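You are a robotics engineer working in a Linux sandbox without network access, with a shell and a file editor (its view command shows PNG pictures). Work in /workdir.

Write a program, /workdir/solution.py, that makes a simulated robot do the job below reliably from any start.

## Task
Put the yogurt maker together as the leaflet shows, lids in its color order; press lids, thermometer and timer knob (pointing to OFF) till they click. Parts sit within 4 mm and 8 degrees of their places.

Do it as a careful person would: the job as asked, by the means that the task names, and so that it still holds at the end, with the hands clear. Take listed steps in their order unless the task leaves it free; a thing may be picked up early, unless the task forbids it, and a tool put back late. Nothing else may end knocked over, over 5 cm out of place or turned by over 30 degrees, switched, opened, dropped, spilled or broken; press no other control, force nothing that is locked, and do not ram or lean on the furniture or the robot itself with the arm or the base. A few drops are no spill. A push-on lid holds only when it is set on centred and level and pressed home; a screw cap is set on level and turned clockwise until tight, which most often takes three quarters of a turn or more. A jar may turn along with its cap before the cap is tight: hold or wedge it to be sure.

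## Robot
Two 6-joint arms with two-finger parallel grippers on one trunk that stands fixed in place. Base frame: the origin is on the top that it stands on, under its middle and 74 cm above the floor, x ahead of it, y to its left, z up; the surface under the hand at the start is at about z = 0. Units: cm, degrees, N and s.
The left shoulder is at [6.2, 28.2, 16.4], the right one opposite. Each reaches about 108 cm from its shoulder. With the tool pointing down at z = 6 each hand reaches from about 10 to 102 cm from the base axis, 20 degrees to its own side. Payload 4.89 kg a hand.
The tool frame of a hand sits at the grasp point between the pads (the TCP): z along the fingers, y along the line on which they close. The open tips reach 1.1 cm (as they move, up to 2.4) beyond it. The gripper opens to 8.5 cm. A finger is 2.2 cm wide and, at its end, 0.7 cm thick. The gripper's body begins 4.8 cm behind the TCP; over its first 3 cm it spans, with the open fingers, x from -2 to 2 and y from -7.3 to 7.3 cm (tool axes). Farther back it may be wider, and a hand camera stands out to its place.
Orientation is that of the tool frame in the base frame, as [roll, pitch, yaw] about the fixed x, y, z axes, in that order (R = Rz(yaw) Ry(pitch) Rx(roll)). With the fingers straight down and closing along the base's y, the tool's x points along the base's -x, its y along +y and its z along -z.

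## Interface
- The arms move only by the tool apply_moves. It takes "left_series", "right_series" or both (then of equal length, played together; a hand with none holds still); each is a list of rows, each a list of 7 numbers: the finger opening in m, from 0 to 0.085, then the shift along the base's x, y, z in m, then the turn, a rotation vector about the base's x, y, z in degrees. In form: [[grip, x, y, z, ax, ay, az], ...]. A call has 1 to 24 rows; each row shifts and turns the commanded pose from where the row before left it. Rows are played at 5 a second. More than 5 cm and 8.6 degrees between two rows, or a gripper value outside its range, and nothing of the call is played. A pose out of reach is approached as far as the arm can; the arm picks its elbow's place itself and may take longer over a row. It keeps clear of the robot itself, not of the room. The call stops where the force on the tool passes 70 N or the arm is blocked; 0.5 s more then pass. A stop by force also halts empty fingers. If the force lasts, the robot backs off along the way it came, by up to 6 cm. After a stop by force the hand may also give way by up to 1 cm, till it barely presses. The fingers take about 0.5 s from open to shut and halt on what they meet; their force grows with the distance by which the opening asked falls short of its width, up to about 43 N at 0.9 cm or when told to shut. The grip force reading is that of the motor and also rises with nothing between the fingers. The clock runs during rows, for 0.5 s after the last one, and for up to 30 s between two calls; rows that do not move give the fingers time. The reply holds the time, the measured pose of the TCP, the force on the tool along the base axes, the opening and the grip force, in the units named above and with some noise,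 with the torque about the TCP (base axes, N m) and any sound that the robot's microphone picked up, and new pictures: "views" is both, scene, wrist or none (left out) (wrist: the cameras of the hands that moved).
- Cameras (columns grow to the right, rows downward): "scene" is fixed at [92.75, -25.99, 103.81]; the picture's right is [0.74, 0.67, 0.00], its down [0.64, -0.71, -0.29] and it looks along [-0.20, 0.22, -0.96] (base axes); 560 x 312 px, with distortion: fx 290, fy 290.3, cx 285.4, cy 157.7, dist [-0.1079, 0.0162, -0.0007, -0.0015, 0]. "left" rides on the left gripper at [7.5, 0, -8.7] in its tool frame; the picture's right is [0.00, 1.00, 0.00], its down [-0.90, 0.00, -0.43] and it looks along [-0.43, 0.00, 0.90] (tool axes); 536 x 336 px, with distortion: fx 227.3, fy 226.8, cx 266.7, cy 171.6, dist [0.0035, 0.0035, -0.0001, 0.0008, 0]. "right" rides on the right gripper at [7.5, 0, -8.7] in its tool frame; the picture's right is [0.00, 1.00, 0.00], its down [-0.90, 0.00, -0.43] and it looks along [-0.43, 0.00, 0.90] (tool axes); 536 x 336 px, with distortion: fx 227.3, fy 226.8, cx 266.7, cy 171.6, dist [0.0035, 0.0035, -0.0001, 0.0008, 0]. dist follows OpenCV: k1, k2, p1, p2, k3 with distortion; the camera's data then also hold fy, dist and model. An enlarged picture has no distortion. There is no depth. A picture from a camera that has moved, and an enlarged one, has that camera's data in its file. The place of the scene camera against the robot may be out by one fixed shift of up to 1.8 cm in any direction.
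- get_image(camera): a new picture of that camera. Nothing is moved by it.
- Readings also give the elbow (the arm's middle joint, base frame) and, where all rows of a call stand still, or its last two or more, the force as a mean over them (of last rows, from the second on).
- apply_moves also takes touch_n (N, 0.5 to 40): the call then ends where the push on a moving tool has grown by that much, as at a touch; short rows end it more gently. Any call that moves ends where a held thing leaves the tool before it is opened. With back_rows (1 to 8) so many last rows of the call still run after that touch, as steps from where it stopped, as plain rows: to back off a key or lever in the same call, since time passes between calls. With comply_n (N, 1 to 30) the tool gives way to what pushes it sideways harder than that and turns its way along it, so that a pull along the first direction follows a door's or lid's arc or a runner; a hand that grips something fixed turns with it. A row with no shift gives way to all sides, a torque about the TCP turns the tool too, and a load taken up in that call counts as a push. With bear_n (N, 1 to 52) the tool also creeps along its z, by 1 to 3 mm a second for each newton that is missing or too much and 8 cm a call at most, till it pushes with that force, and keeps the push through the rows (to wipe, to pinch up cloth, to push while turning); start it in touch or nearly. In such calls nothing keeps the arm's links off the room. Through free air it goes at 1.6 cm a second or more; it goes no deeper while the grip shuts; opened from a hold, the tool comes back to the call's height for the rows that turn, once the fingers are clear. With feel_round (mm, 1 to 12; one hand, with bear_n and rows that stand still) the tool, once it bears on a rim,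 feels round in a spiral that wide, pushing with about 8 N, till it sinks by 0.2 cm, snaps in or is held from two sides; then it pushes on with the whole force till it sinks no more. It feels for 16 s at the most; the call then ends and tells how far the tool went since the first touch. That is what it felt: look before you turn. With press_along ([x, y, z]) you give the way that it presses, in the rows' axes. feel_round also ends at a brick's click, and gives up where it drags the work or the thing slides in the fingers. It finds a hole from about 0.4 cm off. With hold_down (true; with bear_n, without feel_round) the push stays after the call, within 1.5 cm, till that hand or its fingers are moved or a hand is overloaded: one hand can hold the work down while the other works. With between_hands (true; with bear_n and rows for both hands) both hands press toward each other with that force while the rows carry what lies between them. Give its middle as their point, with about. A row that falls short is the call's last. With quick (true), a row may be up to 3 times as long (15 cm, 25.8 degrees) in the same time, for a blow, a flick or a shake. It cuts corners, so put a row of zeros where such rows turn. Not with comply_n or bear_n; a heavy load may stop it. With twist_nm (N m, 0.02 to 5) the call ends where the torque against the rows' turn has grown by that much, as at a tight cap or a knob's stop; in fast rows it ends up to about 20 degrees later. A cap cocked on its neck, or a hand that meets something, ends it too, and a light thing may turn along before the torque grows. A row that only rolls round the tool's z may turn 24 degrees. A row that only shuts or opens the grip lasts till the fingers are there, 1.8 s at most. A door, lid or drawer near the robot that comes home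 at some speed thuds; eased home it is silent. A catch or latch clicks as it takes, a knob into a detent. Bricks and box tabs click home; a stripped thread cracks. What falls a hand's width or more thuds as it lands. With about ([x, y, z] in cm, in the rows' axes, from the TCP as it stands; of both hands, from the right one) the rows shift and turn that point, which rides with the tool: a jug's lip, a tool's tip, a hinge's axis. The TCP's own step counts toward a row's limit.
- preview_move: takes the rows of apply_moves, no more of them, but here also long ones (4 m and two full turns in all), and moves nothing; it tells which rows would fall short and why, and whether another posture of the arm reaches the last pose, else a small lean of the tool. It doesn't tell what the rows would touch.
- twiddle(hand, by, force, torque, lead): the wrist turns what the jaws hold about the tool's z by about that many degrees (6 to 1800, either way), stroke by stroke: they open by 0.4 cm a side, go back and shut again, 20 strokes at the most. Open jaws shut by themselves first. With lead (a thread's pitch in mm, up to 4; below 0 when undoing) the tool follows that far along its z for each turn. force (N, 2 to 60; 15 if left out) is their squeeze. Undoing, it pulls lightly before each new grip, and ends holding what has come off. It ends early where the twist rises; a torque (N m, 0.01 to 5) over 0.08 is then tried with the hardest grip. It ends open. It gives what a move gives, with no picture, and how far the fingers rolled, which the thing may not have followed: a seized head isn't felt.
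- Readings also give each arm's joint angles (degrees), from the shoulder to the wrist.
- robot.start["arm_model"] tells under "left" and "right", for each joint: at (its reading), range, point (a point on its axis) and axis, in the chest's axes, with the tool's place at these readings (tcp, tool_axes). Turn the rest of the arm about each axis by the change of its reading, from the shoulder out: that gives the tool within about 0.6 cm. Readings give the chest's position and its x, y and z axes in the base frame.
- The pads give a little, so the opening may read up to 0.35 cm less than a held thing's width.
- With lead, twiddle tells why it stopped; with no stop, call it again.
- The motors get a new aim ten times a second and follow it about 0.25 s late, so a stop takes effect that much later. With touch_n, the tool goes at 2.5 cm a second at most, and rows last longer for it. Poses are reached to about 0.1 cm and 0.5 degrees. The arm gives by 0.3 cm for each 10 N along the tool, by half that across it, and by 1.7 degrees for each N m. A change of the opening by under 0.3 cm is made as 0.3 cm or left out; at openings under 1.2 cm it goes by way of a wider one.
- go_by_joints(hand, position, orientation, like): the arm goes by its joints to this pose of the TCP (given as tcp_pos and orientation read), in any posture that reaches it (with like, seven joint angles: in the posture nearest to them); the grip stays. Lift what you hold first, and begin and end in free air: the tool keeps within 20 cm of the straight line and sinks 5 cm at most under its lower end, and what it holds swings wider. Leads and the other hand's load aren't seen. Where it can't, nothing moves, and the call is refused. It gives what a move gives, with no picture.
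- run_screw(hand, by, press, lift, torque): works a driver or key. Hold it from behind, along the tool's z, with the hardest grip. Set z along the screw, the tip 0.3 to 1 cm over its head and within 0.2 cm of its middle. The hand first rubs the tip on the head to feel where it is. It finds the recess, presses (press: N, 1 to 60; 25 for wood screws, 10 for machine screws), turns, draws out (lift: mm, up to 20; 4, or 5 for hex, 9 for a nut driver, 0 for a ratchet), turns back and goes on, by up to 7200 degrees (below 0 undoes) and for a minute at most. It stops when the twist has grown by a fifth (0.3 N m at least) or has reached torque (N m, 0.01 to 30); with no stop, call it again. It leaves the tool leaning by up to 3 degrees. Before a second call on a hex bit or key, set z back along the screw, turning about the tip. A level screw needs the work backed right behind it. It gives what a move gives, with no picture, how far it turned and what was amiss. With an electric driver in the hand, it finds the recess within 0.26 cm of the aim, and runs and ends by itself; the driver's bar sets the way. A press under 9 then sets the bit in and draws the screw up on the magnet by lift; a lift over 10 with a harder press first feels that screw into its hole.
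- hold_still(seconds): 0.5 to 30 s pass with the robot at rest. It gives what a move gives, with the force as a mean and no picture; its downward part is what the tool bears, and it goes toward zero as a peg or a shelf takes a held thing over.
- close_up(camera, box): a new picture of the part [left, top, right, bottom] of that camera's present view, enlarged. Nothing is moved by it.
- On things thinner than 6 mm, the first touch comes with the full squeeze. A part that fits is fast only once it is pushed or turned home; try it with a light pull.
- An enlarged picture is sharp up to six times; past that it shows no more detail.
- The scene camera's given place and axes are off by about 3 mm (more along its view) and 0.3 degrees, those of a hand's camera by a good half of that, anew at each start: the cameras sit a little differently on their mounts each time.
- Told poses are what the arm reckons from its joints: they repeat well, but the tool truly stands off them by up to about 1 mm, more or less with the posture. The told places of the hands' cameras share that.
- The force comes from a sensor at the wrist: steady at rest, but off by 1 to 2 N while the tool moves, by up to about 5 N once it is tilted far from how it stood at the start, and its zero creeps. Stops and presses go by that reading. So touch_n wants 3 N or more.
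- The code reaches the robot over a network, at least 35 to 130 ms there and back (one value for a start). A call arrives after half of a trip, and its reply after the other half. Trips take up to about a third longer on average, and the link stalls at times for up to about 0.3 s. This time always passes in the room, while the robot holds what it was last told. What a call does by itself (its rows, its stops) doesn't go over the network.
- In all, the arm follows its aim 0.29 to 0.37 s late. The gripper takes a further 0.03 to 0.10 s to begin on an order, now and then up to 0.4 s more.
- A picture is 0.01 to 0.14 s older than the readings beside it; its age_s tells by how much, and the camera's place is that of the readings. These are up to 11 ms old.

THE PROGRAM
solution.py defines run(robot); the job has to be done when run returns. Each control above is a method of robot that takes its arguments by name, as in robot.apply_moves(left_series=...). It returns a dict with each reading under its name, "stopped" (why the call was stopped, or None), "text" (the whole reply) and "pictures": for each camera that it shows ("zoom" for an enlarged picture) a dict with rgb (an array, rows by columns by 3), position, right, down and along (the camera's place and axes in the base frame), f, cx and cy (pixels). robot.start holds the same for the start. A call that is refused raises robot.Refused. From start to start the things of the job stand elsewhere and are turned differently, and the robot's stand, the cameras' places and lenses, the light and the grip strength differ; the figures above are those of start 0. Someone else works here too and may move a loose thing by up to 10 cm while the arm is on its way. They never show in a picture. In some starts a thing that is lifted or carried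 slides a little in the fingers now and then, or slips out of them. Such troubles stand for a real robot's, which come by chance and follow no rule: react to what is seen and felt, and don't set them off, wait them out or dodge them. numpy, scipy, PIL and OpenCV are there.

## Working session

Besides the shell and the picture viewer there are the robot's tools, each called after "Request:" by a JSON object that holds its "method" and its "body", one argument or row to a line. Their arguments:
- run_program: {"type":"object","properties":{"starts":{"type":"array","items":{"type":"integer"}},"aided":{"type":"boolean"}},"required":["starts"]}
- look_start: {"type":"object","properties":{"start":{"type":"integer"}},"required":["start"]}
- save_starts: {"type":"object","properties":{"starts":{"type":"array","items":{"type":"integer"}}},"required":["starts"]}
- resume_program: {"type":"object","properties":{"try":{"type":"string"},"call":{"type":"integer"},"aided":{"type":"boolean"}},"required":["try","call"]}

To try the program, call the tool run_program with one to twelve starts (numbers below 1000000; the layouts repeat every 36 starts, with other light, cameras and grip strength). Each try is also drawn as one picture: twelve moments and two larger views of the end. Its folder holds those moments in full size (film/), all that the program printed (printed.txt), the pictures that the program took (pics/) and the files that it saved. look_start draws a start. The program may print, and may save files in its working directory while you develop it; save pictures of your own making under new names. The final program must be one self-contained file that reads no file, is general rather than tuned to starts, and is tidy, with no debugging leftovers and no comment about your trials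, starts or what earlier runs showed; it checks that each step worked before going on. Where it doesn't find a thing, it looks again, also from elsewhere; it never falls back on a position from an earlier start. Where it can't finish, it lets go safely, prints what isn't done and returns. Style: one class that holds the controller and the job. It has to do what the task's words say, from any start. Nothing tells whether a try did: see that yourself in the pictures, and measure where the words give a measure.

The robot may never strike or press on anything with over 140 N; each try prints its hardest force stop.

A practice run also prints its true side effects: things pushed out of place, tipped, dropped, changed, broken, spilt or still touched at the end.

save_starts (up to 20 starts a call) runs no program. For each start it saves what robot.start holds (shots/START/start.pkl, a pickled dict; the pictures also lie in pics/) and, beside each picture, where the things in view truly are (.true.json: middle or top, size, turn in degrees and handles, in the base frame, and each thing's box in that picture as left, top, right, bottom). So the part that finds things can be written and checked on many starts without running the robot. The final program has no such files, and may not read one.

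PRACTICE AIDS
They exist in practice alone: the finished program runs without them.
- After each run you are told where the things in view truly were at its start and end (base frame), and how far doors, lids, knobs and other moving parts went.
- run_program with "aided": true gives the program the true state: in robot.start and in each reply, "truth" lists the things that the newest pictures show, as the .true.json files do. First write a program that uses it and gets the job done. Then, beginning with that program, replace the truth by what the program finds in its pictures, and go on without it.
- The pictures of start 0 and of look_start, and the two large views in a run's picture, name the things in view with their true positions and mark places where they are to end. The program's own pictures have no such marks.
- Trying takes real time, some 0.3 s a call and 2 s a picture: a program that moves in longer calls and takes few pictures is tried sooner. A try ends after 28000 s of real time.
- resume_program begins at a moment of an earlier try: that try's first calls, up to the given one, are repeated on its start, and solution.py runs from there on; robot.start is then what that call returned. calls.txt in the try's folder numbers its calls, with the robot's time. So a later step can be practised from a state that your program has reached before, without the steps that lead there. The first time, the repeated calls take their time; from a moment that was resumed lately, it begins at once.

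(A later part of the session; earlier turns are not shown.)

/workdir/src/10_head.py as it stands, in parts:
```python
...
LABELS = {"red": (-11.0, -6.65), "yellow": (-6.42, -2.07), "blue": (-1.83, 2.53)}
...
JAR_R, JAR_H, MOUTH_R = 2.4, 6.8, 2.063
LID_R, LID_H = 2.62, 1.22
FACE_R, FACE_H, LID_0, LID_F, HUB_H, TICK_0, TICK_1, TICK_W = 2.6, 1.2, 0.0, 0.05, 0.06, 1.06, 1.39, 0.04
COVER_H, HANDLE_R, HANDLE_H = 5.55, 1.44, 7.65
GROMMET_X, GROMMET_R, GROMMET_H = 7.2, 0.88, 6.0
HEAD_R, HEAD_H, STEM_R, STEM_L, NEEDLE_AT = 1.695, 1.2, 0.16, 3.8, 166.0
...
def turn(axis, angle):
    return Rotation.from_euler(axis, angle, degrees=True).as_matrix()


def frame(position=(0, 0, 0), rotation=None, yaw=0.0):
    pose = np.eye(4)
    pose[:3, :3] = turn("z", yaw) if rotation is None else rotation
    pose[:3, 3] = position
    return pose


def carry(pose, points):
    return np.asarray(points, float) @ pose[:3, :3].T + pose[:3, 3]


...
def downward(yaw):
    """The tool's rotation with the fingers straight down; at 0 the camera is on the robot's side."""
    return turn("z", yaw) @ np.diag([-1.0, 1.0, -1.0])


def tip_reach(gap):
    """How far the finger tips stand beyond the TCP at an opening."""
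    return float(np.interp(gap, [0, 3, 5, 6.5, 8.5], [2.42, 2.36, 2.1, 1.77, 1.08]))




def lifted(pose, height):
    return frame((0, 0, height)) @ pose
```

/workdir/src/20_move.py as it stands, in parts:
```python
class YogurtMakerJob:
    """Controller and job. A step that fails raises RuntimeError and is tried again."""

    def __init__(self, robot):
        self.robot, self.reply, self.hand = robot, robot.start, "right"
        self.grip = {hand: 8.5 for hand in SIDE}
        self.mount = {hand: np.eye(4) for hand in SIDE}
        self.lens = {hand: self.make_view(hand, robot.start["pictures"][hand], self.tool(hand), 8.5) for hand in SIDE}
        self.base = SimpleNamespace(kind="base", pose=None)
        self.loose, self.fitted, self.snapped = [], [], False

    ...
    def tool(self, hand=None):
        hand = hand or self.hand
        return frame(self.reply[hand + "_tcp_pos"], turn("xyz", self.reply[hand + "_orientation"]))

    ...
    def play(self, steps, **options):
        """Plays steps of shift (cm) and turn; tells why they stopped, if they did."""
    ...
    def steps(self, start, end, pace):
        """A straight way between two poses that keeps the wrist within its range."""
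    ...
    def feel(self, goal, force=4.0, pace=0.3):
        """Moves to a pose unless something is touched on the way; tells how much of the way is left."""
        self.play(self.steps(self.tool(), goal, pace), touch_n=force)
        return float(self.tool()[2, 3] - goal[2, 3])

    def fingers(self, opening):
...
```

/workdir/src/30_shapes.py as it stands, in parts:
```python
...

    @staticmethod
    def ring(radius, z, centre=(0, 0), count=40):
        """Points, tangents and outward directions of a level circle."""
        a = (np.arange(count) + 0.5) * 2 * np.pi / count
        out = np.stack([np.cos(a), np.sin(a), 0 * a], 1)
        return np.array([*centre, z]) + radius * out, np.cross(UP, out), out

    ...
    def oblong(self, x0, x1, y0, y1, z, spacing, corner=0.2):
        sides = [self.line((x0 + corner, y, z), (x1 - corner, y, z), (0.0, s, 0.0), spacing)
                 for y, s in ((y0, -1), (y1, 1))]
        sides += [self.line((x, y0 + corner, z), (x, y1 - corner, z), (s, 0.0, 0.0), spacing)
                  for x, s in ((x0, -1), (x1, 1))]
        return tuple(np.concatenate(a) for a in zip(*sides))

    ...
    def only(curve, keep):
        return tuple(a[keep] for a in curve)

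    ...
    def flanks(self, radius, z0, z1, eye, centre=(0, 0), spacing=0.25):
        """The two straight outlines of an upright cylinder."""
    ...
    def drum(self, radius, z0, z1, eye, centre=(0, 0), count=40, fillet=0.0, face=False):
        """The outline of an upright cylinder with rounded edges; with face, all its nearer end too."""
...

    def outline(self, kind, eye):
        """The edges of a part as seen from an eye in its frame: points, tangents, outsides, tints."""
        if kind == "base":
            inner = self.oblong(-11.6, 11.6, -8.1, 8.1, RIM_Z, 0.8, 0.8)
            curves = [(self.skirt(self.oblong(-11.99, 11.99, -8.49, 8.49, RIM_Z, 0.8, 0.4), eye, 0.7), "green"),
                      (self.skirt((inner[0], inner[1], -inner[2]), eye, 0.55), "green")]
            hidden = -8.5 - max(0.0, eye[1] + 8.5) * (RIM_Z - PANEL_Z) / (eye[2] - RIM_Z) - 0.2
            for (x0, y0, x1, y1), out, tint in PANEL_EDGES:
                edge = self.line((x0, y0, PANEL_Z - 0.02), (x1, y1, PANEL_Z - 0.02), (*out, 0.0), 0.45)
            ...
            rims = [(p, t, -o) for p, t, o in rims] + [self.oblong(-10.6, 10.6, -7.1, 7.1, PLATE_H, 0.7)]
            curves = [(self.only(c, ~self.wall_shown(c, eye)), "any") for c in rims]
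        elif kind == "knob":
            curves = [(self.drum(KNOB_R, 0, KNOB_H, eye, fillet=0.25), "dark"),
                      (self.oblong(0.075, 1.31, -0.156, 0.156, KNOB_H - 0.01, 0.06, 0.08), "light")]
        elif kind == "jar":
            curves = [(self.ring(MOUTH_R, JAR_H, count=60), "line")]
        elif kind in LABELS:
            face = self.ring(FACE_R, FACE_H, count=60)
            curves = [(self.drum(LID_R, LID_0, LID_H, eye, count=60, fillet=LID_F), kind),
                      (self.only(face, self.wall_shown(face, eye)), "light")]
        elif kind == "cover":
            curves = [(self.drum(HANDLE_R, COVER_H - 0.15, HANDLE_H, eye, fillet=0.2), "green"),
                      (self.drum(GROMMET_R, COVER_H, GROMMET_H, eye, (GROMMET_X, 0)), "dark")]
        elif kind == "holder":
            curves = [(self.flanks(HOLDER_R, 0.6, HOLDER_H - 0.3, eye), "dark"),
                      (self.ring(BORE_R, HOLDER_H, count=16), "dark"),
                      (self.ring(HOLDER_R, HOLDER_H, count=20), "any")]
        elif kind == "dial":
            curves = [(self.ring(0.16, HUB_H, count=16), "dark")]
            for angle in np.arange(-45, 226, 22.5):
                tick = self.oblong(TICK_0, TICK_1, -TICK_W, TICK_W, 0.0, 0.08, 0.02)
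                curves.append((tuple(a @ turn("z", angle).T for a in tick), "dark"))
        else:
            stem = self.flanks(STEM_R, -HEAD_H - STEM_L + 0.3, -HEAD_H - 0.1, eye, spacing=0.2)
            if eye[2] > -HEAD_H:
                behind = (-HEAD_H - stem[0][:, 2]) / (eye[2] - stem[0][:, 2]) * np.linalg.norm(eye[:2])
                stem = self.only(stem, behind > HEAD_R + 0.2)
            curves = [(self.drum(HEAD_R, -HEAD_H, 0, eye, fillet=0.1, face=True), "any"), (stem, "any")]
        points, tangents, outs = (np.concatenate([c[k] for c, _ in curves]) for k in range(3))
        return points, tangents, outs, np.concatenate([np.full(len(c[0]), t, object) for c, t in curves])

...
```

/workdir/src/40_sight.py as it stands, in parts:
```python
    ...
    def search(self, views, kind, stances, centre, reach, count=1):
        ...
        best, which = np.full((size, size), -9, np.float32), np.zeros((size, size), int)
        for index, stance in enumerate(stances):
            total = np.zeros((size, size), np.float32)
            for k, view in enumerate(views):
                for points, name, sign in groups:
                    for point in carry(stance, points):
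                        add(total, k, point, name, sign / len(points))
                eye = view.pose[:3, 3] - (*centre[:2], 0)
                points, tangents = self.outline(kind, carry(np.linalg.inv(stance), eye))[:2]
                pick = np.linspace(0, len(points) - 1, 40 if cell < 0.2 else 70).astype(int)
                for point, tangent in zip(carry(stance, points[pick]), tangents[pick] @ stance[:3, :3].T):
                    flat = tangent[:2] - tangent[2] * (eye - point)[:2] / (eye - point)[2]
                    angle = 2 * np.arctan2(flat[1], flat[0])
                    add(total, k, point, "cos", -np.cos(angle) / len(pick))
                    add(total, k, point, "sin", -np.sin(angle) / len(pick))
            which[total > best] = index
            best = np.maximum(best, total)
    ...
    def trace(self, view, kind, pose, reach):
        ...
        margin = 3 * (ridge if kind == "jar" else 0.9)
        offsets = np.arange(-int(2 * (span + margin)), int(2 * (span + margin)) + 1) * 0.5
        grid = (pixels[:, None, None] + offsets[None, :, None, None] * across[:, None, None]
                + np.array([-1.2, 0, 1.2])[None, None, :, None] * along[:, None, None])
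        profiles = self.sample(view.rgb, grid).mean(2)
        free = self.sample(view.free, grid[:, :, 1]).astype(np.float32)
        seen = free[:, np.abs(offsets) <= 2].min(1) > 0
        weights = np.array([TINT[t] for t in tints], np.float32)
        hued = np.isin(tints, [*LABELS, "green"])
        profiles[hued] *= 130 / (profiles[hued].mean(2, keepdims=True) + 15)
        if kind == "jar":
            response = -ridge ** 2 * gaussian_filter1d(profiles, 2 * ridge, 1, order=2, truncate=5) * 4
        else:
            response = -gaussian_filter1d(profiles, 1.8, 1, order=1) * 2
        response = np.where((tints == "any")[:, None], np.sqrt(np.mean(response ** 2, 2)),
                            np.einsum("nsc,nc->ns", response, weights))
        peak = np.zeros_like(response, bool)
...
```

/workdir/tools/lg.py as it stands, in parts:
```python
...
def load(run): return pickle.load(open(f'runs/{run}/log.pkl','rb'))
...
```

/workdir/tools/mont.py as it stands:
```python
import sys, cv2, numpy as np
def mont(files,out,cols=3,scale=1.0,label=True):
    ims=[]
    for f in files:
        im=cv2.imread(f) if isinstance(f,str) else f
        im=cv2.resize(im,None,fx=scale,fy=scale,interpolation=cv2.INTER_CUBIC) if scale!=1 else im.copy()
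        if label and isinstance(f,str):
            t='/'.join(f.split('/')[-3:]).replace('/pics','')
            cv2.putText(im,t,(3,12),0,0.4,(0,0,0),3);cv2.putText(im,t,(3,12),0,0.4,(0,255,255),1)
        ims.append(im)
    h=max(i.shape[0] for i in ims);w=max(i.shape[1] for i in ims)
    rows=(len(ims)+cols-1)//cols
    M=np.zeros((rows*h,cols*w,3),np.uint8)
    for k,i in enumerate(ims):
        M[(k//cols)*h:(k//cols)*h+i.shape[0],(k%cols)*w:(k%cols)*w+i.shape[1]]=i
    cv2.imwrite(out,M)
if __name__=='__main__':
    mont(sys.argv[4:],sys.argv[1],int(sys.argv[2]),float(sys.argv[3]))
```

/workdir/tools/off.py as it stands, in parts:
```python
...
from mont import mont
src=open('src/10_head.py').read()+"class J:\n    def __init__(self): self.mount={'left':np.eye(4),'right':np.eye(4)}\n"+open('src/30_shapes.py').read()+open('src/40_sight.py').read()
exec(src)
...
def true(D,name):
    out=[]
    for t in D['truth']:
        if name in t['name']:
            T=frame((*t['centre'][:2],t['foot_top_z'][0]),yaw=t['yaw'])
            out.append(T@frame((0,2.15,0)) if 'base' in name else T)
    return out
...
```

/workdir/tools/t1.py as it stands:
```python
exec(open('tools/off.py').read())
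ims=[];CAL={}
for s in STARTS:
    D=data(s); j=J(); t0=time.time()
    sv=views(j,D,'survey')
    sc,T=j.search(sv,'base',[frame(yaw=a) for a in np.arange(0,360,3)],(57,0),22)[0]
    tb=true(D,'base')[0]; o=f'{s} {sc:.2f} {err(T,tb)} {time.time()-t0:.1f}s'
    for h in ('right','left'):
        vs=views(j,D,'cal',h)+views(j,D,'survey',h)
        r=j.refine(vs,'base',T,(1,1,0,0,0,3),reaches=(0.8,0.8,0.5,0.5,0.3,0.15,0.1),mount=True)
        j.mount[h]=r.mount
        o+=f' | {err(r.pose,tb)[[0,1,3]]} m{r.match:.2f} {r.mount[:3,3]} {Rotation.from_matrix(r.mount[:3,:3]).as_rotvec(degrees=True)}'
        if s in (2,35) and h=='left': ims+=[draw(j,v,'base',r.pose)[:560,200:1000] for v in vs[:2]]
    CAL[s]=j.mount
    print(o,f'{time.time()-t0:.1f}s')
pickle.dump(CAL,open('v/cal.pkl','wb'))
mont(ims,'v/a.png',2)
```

View /workdir/v/a.png

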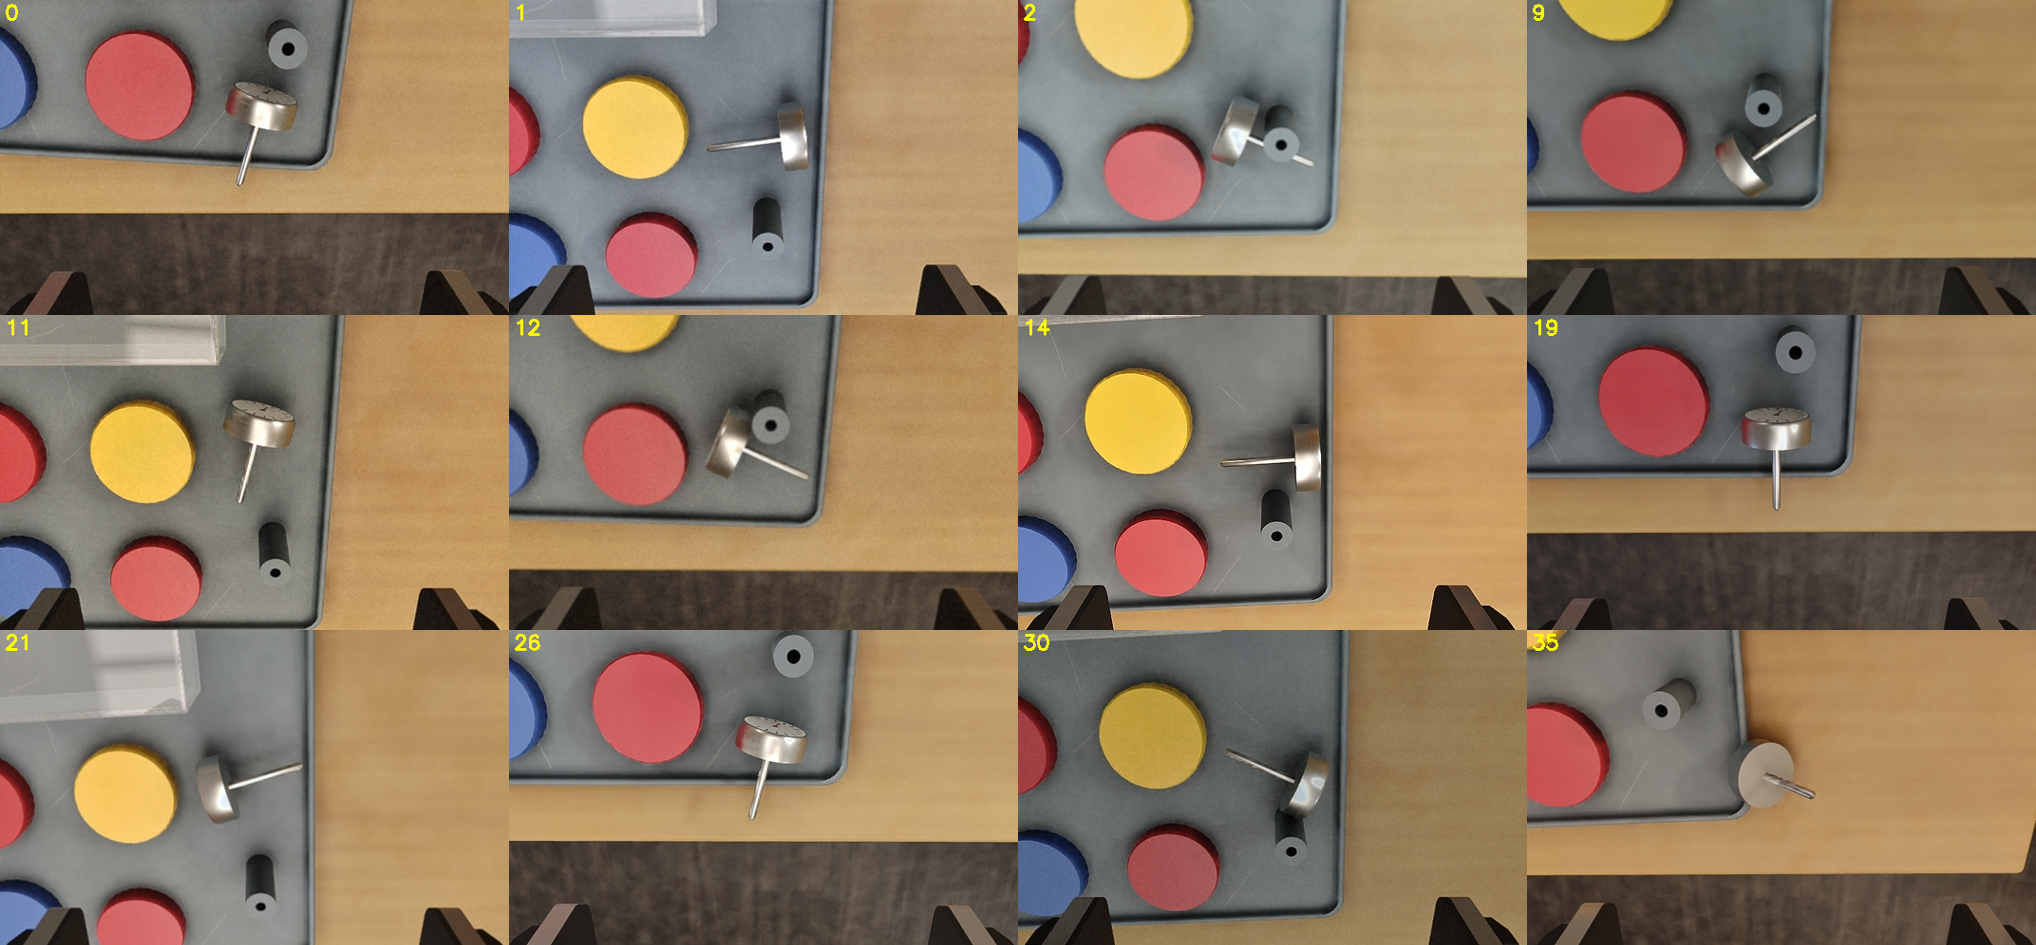

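View /workdir/v/b.png

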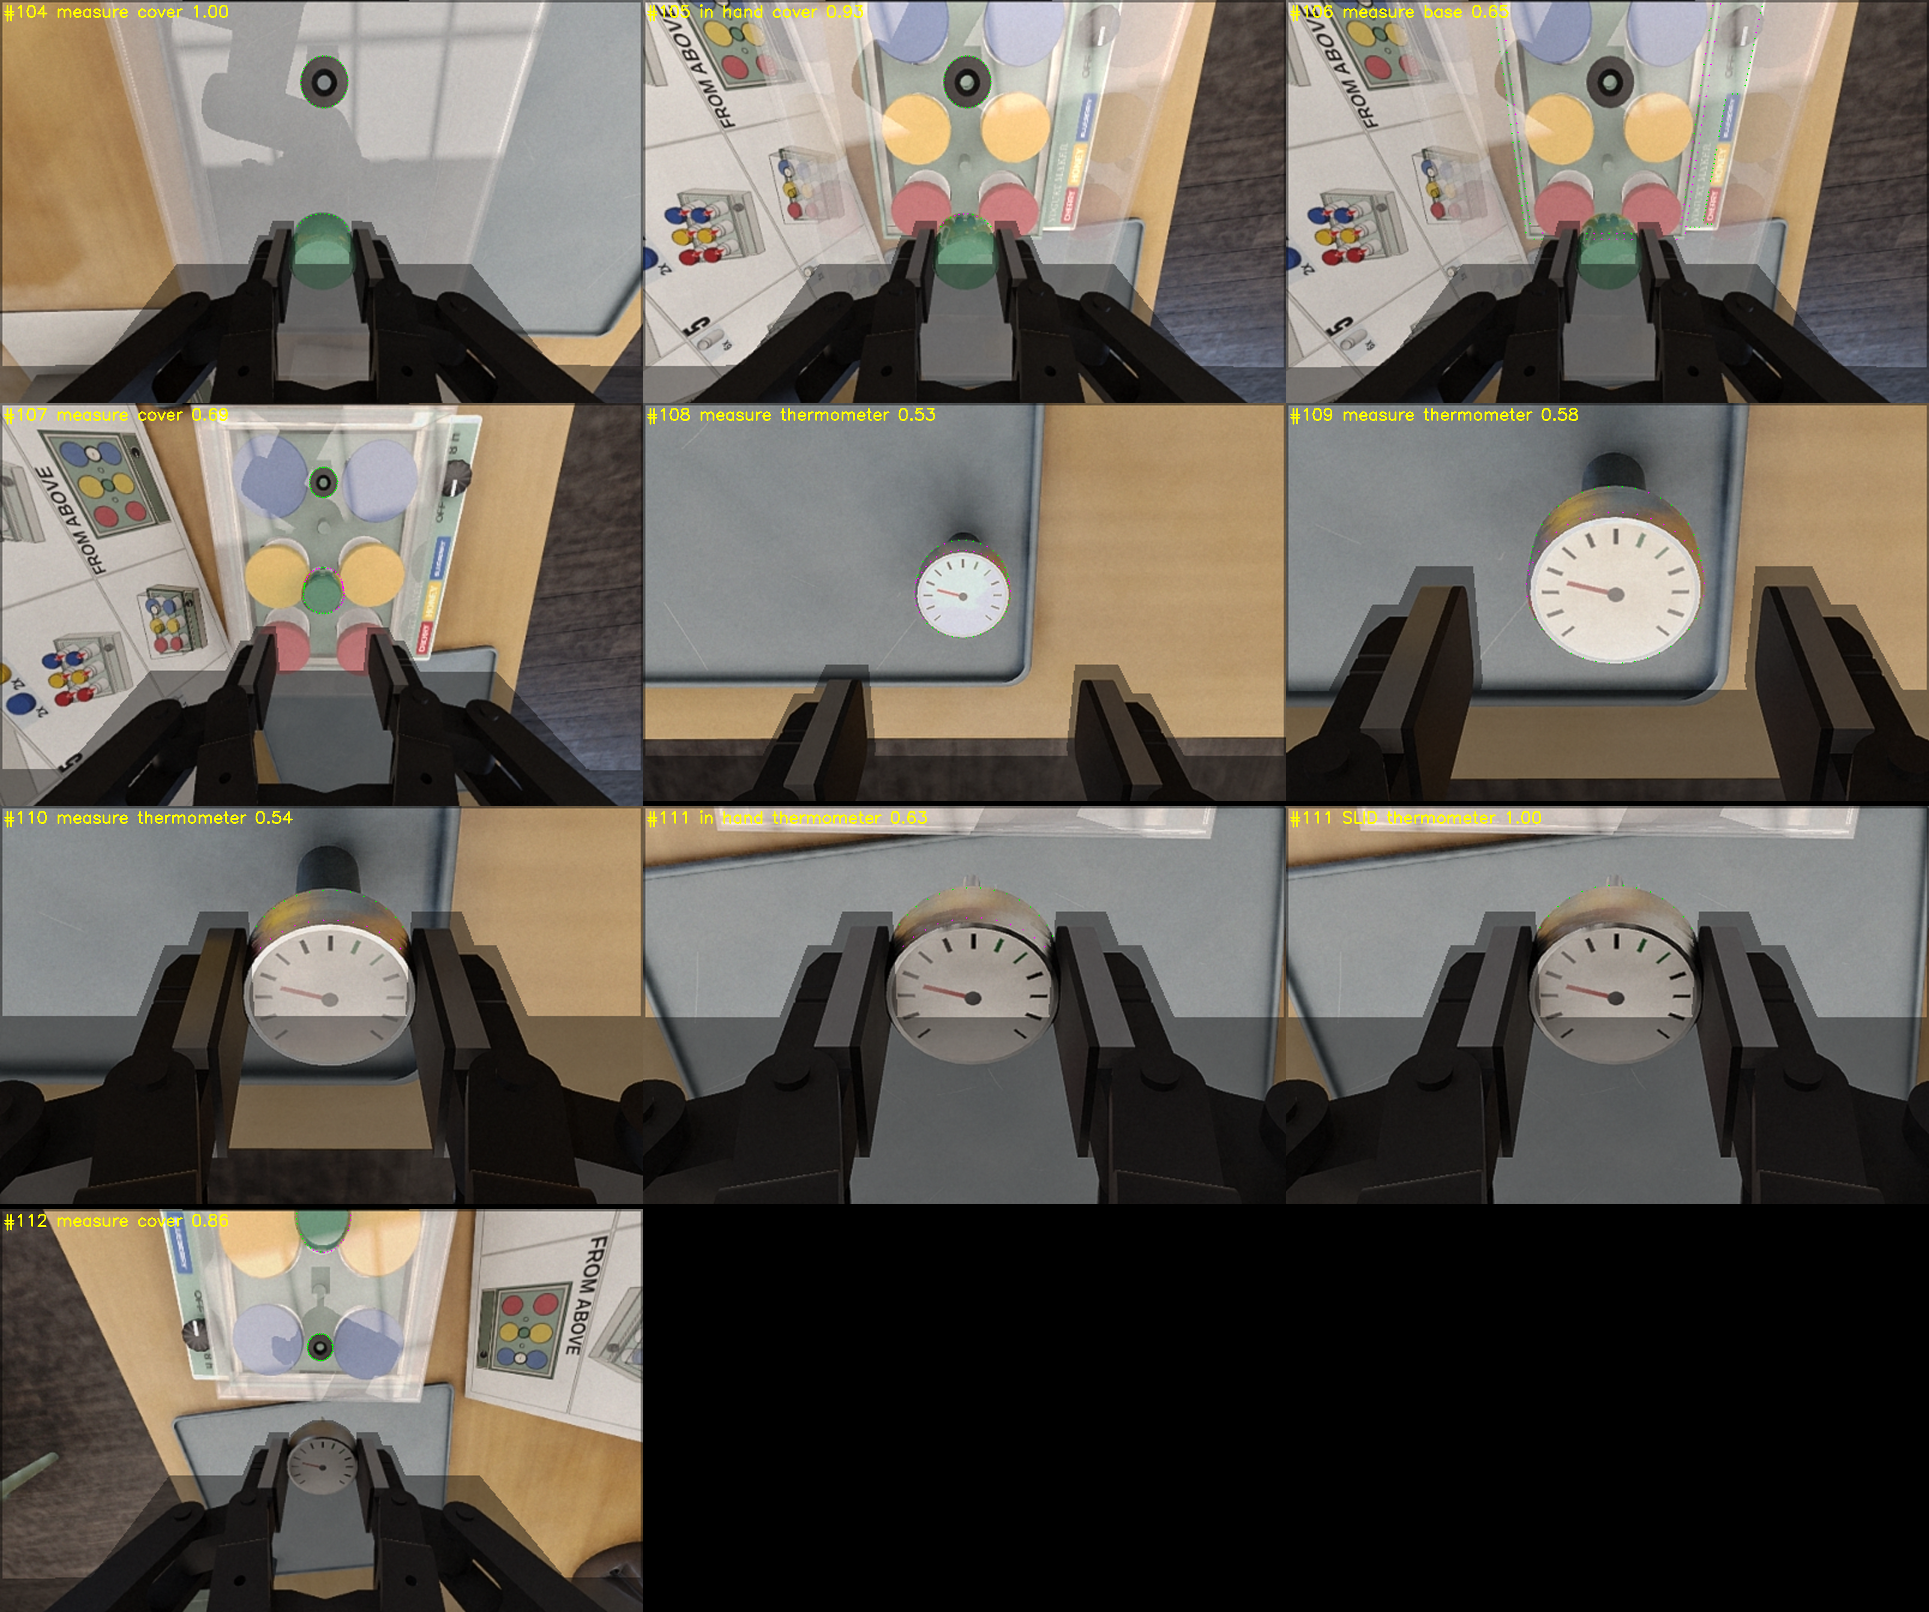

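```bash
cd /workdir && python3 - <<'E'
import json,glob
for s in range(36):
    s=54 if s==18 else s
    T=[]
    for f in glob.glob(f'shots/{s}/pics/*.true.json'): T+=json.load(open(f))['things']
    g=lambda n:[t for t in T if n in t['name']]
    b=g('base')[0]; c=g('cover'); th=g('thermo'); r=g('rack')
    print(s,'base',b['centre'][:2],b['yaw'],'cover',c and (c[0]['centre'][:2],c[0]['yaw']),'rack',r and (r[0]['centre'][:2],r[0]['yaw']),'th',th and (th[0]['centre'],th[0]['yaw'],th[0]['tilt']), [t['name'] for t in T if t['tilt']>5 and 'thermo' not in t['name']])
E
python3 tools/mont.py v/a.png 3 1.2 shots/{15,17,24,28,29,33}/pics/000_scene.png
```

```text
0 base [62.0, -0.7] 91.0 cover ([54.1, 28.4], 87.0) rack ([53.8, -31.2], 94.0) th ([77.7, 39.6, 2.2], -92.0, 90) []
1 base [51.8, -10.5] 89.0 cover ([44.9, 18.6], 90.0) rack ([43.2, -37.6], 89.0) th ([58.2, 31.8, 2.2], -139.0, 90) []
2 base [57.5, -5.7] 86.0 cover ([49.9, 22.7], 91.0) rack ([49.5, -33.6], 85.0) th ([68.5, 36.4, 2.2], 107.0, 90) []
3 base [49.6, -7.0] 90.0 cover ([39.0, 21.9], 91.0) rack ([39.6, -34.7], 93.0) th ([56.9, 35.9, 3.4], 91.0, 0) []
4 base [50.7, -11.2] 81.0 cover ([44.3, 17.0], 90.0) rack ([44.3, -38.5], 90.0) th ([62.3, 30.8, 3.4], 90.0, 0) []
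5 base [58.5, 4.9] 93.0 cover ([49.3, 32.0], 90.0) rack ([49.2, -26.9], 96.0) th ([67.3, 45.8, 3.4], 90.0, 0) []
6 base [49.7, -6.8] 92.0 cover ([44.3, 22.0], 90.0) rack ([42.4, -35.7], -95.0) th ([62.3, 35.8, 3.4], 90.0, 0) []
7 base [50.4, -6.1] 90.0 cover ([39.3, 22.0], 90.0) rack ([39.6, -35.0], 87.0) th ([57.3, 35.8, 3.4], 90.0, 0) []
8 base [49.4, -1.3] 95.0 cover ([39.3, 27.0], 90.0) rack ([38.8, -29.6], 90.0) th ([57.3, 40.8, 3.4], 90.0, 0) []
9 base [57.3, 3.6] 84.0 cover ([44.3, 32.0], 90.0) rack ([44.3, -23.5], 90.0) th ([64.7, 46.2, 2.2], -157.0, 90) []
10 base [60.9, 3.2] 87.0 cover ([54.3, 32.0], 90.0) rack ([53.9, -23.4], 90.0) th ([72.3, 45.8, 3.4], 90.0, 0) []
11 base [57.1, -6.6] 88.0 cover ([49.3, 22.0], 90.0) rack ([49.0, -33.4], 90.0) th ([62.2, 34.5, 2.2], -87.0, 90) []
12 base [65.9, -11.9] 93.0 cover ([54.3, 17.8], 88.0) rack ([53.9, -40.7], 93.0) th ([74.9, 30.9, 2.2], 154.0, 90) []
13 base [59.0, -11.0] 90.0 cover ([49.6, 17.0], 91.0) rack ([49.3, -39.7], 92.0) th ([67.5, 30.9, 3.4], 91.0, 0) []
14 base [60.5, 4.4] 87.0 cover ([49.1, 32.9], 93.0) rack ([48.6, -23.2], 90.0) th ([63.3, 47.3, 2.2], -143.0, 90) []
15 base [48.0, 3.5] -87.0 cover ([39.3, 32.0], 90.0) rack ([39.7, -27.4], 96.0) th ([57.3, 45.8, 3.4], 90.0, 0) []
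16 base [48.6, -0.1] 93.0 cover ([39.3, 27.0], 90.0) rack ([39.7, -29.8], 92.0) th ([57.3, 40.8, 3.4], 90.0, 0) []
17 base [52.0, 8.9] -4.0 cover ([39.3, 37.0], 90.0) rack ([39.5, -20.3], 97.0) th ([57.3, 50.8, 3.4], 90.0, 0) []
54 base [64.8, -1.4] 90.0 cover ([54.3, 27.0], 90.0) rack ([54.3, -30.8], 94.0) th ([72.3, 40.8, 3.4], 90.0, 0) []
19 base [54.0, 4.0] 90.0 cover ([44.3, 32.0], 90.0) rack ([43.7, -23.9], 91.0) th ([67.9, 45.0, 2.2], -74.0, 90) []
20 base [66.2, -1.9] 88.0 cover ([54.3, 27.0], 90.0) rack ([54.6, -29.1], 89.0) th ([72.3, 40.8, 3.4], 90.0, 0) []
21 base [56.0, -6.6] 89.0 cover ([44.6, 22.2], 93.0) rack ([43.9, -32.8], 90.0) th ([55.9, 36.6, 2.2], 161.0, 90) []
22 base [52.5, -11.8] 89.0 cover ([39.3, 17.0], 90.0) rack ([38.3, -39.5], 91.0) th ([57.3, 30.8, 3.4], 90.0, 0) []
23 base [60.9, -0.5] 89.0 cover ([49.3, 27.0], 90.0) rack ([49.3, -28.9], 86.0) th ([67.3, 40.8, 3.4], 90.0, 0) []
24 base [48.8, -2.3] -179.0 cover ([39.3, 27.0], 90.0) rack ([39.3, -28.5], 90.0) th ([57.3, 40.8, 3.4], 90.0, 0) []
25 base [53.5, 3.6] 88.0 cover ([44.3, 32.0], 90.0) rack ([43.8, -28.5], 86.0) th ([62.3, 45.8, 3.4], 90.0, 0) []
26 base [55.3, -5.3] 93.0 cover ([44.3, 22.0], 90.0) rack ([43.2, -35.5], 91.0) th ([68.1, 34.5, 2.2], -90.0, 90) []
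27 base [65.3, -1.6] 87.0 cover ([54.3, 27.0], 90.0) rack ([53.7, -31.0], 91.0) th ([72.3, 40.8, 3.4], 90.0, 0) []
28 base [57.0, 4.2] 2.0 cover ([44.3, 32.0], 90.0) rack ([44.3, -23.5], 90.0) th ([62.3, 45.8, 3.4], 90.0, 0) []
29 base [65.5, -2.2] 1.0 cover ([54.3, 27.0], 90.0) rack ([55.0, -30.0], 90.0) th ([72.3, 40.8, 3.4], 90.0, 0) []
30 base [52.8, 5.0] 89.0 cover ([44.0, 33.4], 93.0) rack ([44.1, -22.6], 89.0) th ([58.1, 47.0, 2.2], -96.0, 90) []
31 base [65.8, 4.2] 89.0 cover ([54.3, 32.0], 90.0) rack ([54.4, -26.4], 92.0) th ([72.3, 45.8, 3.4], 90.0, 0) []
32 base [66.0, -0.6] 89.0 cover ([54.3, 27.0], 90.0) rack ([54.1, -30.5], 80.0) th ([72.3, 40.8, 3.4], 90.0, 0) []
33 base [61.9, -2.3] -7.0 cover ([49.3, 27.0], 90.0) rack ([49.3, -28.5], 90.0) th ([67.3, 40.8, 3.4], 90.0, 0) []
34 base [55.7, 9.4] 85.0 cover ([44.3, 37.0], 90.0) rack ([44.8, -19.8], 89.0) th ([62.3, 50.8, 3.4], 90.0, 0) []
35 base [62.1, -1.1] -6.0 cover ([54.6, 26.8], 92.0) rack ([54.9, -28.5], 83.0) th ([75.9, 46.3, 3.0], 165.0, 144) []
```

View /workdir/v/a.png

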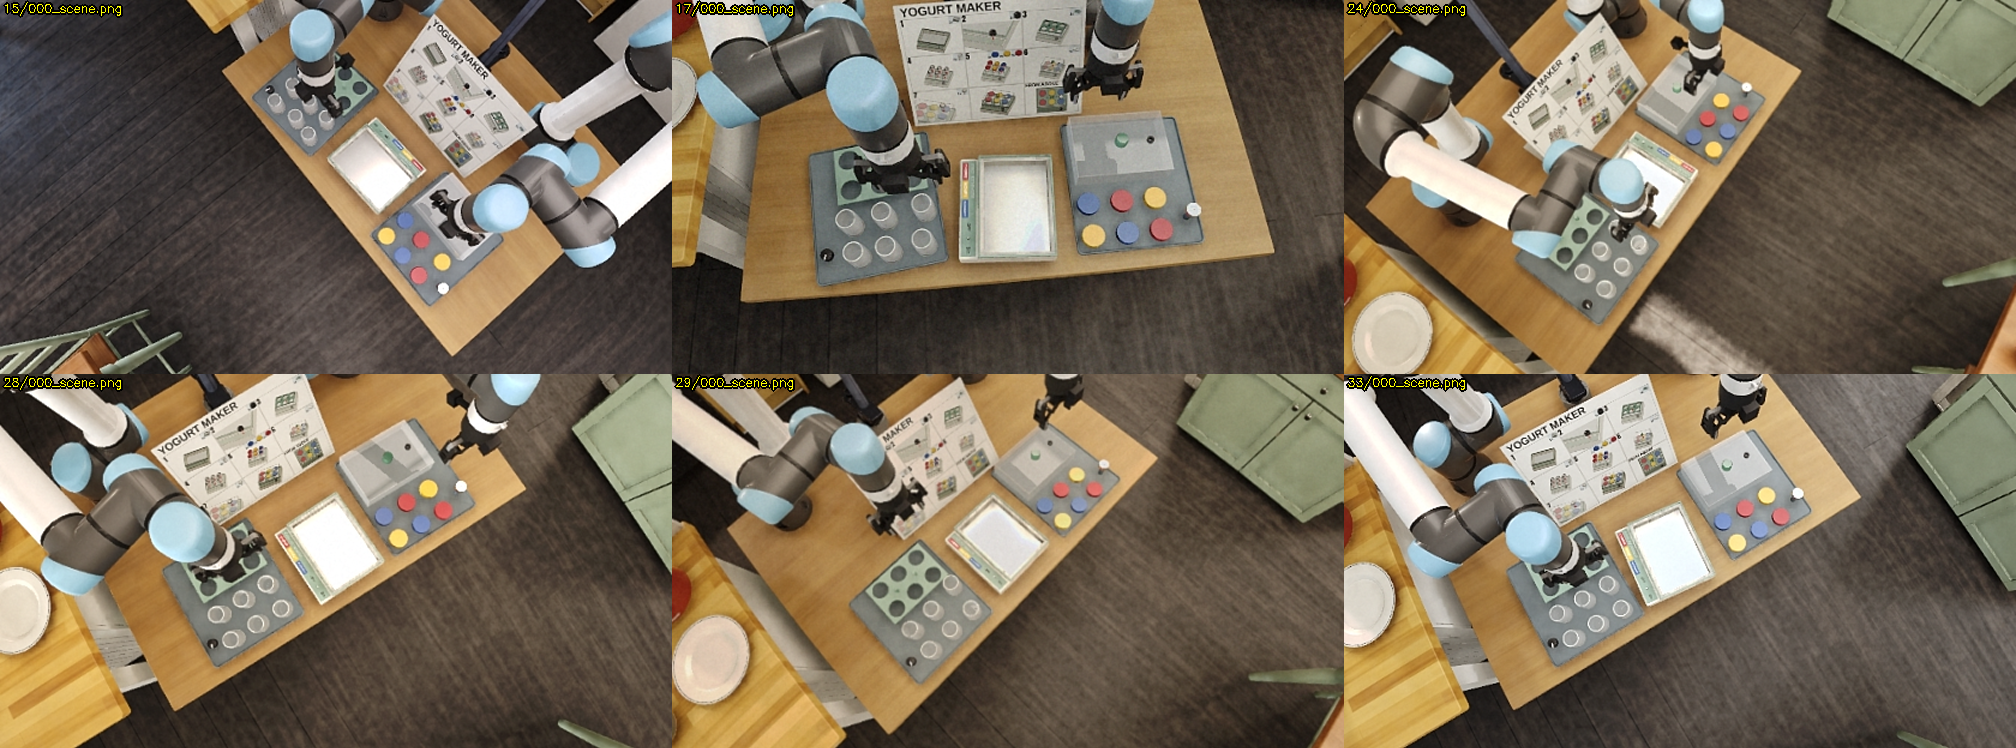

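```bash
cd /workdir && cp -r src v/src_011 && python3 - <<'E'
import re
p='src/10_head.py'; s=open(p).read()
s=s.replace("""LID_R, LID_H = 2.62, 1.22
FACE_R, FACE_H, LID_0, LID_F, HUB_H, TICK_0, TICK_1, TICK_W = 2.6, 1.2, 0.0, 0.05, 0.06, 1.06, 1.39, 0.04
""","""LID_R, LID_H, LID_SINK = 2.63, 1.24, 0.9
""")
s=s.replace("""def tip_reach(gap):""","""def leaning(yaw, lean):
    \"\"\"The tool's rotation with the wrist leant away from the camera's side.\"\"\"
    return turn("z", yaw) @ turn("y", lean) @ downward(0)


def tip_reach(gap):""")
s=s.replace("""[2.42, 2.36, 2.1, 1.77, 1.08]))


""","""[2.42, 2.36, 2.1, 1.77, 1.08]))


def lifted(pose, height):
    return frame((0, 0, height)) @ pose


def backed(tool, distance):
    return tool @ frame((0, 0, -distance))


def inverse(pose):
    return np.linalg.inv(pose)


""")
open(p,'w').write(s)
p='src/20_move.py'; s=open(p).read()
s=s[s.index('class YogurtMakerJob'):]
s=s.replace('''        """Moves to a pose unless something is touched on the way; tells how much of the way is left."""
        self.play(self.steps(self.tool(), goal, pace), touch_n=force)
        return float(self.tool()[2, 3] - goal[2, 3])''','''        """Moves to a pose unless something is touched on the way; tells how much of the way is left."""
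        way = goal[:3, 3] - self.tool()[:3, 3]
        self.play(self.steps(self.tool(), goal, pace), touch_n=force)
        return float((goal[:3, 3] - self.tool()[:3, 3]) @ way / np.linalg.norm(way))''')
s=s.replace("self.loose, self.fitted, self.snapped = [], [], False","self.loose, self.fitted, self.emptied = [], [], []\n        self.load, self.snapped = None, False")
open(p,'w').write(s)
p='src/30_shapes.py'; s=open(p).read()
s=s.replace("def outline(self, kind, eye):","def outline(self, kind, eye, fine=True):")
s=s.replace("self.ring(FACE_R, FACE_H, count=60)","self.ring(LID_R - 0.074, LID_H + 0.03, count=60)").replace("self.drum(LID_R, LID_0, LID_H, eye, count=60, fillet=LID_F)","self.drum(LID_R, 0, LID_H, eye, count=60, fillet=0.05)")
a=s.index('        elif kind == "dial":'); b=s.index('        points, tangents, outs = (np.concatenate([c[k]')
s=s[:a]+'''        elif kind == "grommet":
            curves = [(self.drum(GROMMET_R, COVER_H - GROMMET_H, 0, eye), "dark")]
        else:
            stem = self.flanks(STEM_R, -HEAD_H - STEM_L + 0.3, -HEAD_H - 0.1, eye, spacing=0.2)
            if eye[2] > -HEAD_H:
                behind = (-HEAD_H - stem[0][:, 2]) / (eye[2] - stem[0][:, 2]) * np.linalg.norm(eye[:2])
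                stem = self.only(stem, behind > HEAD_R + 0.2)
            if fine and self.dial_shown(eye):
                tick = self.oblong(1.065, 1.38, -0.045, 0.045, 0.0, 0.08, 0.02)
                curves = [(tuple(a @ turn("z", angle).T for a in tick), "dark") for angle in np.arange(-45, 226, 22.5)]
                curves.append((self.ring(0.16, 0.074, count=16), "dark"))
            else:
                curves = [(self.drum(HEAD_R, -HEAD_H, 0, eye, fillet=0.1, face=True), "any"), (stem, "any")]
'''+s[b:]
s=s.replace('''    def outline(self''','''    @staticmethod
    def dial_shown(eye):
        return eye[2] > 0.62 * np.linalg.norm(eye)

    def outline(self''')
open(p,'w').write(s)
p='src/40_sight.py'; s=open(p).read()
s=s.replace('hued = np.isin(tints, [*LABELS, "green"])','hued = np.isin(tints, list(LABELS)) & (kind in LABELS)')
s=s.replace("self.outline(kind, carry(np.linalg.inv(stance), eye))[:2]","self.outline(kind, carry(inverse(stance), eye), fine=False)[:2]").replace("np.linalg.inv(","inverse(")
open(p,'w').write(s)
E
python3 tools/t1.py
```

```text
0 0.77 [-0.1  -0.01  0.   -1.  ] 1.1s | [ 0.03  0.   -0.31] m0.88 [0.32 0.17 0.32] [-0.01  0.05 -0.13] | [-0.   -0.02 -0.43] m0.94 [-0.1   0.07 -0.02] [-0.1   0.09  0.22] 1.4s
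1 0.77 [-0.15 -0.29  0.    1.  ] 1.1s | [-0.03 -0.02 -0.51] m0.94 [ 0.2   0.05 -0.  ] [-0.08 -0.09  0.08] | [-0.06 -0.1  -0.5 ] m0.93 [ 0.15  0.19 -0.11] [-0.14  0.16  0.02] 1.4s
2 0.63 [-0.11  0.55  0.   -2.  ] 1.1s | [ 0.06  0.11 -0.58] m0.92 [-0.14  0.02  0.14] [ 0.16 -0.01  0.28] | [ 0.01  0.1  -0.28] m0.90 [ 0.12 -0.07 -0.16] [-0.05 -0.07 -0.16] 1.4s
9 0.89 [-0.16 -0.07  0.    0.  ] 1.1s | [-0.08 -0.03 -0.25] m0.94 [0.24 0.18 0.15] [-0.23 -0.22 -0.05] | [ 0.01  0.02 -0.04] m0.93 [ 0.1   0.16 -0.09] [0.01 0.13 0.09] 1.4s
11 0.75 [-0.2   0.02  0.   -1.  ] 1.1s | [-0.09 -0.13  0.36] m0.89 [ 0.15 -0.09  0.06] [-0.35 -0.14  0.02] | [ 0.03 -0.07  0.62] m0.92 [0.07 0.03 0.06] [-0.05  0.2  -0.15] 1.4s
12 0.59 [-0.25  0.01  0.    0.  ] 1.1s | [-0.01  0.1  -0.12] m0.91 [ 0.09  0.02 -0.05] [-0.09  0.03 -0.07] | [-0.03  0.02 -0.1 ] m0.91 [-0.17  0.03  0.2 ] [-0.1   0.12 -0.11] 1.3s
14 0.70 [-0.35 -0.01  0.    0.  ] 1.1s | [-0.08  0.04 -0.1 ] m0.93 [-0.    0.13 -0.21] [-0.14  0.23  0.15] | [ 0.03  0.   -0.21] m0.95 [ 0.01  0.07 -0.42] [0.05 0.01 0.11] 1.4s
19 0.82 [-0.1 -0.   0.   0. ] 1.1s | [-0.03  0.08 -0.09] m0.91 [-0.08  0.15 -0.23] [-0.21 -0.    0.15] | [ 0.04 -0.04 -0.03] m0.91 [ 0.05 -0.22  0.05] [-0.15  0.04  0.05] 1.4s
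21 0.56 [-0.35 -0.19  0.    1.  ] 1.1s | [-0.02 -0.04  0.27] m0.89 [-0.11 -0.13 -0.41] [-0.2   0.07  0.11] | [ 0.06 -0.    0.24] m0.91 [-0.07 -0.13  0.1 ] [-0.05  0.06  0.07] 1.4s
26 0.82 [ 0.1  -0.09  0.    0.  ] 1.0s | [ 0.15  0.06 -0.41] m0.94 [-0.09  0.04 -0.28] [-0.16  0.15  0.25] | [ 0.09  0.02 -0.39] m0.94 [ 0.05 -0.    0.11] [-0.04 -0.14 -0.22] 1.3s
30 0.86 [-0.15 -0.04  0.    1.  ] 1.1s | [ 0.06 -0.06  0.01] m0.95 [-0.12  0.23 -0.01] [-0.01  0.12  0.08] | [0.03 0.01 0.02] m0.93 [-0.06  0.1  -0.41] [-0.09  0.11  0.11] 1.4s
35 0.62 [0.18 0.46 0.   0.  ] 1.0s | [ 0.08  0.02 -0.22] m0.86 [-0.13  0.05  0.78] [ 0.01 -0.2   0.06] | [ 0.18  0.02 -0.31] m0.90 [-0.13  0.   -0.06] [ 0.01 -0.09  0.25] 1.4s
```

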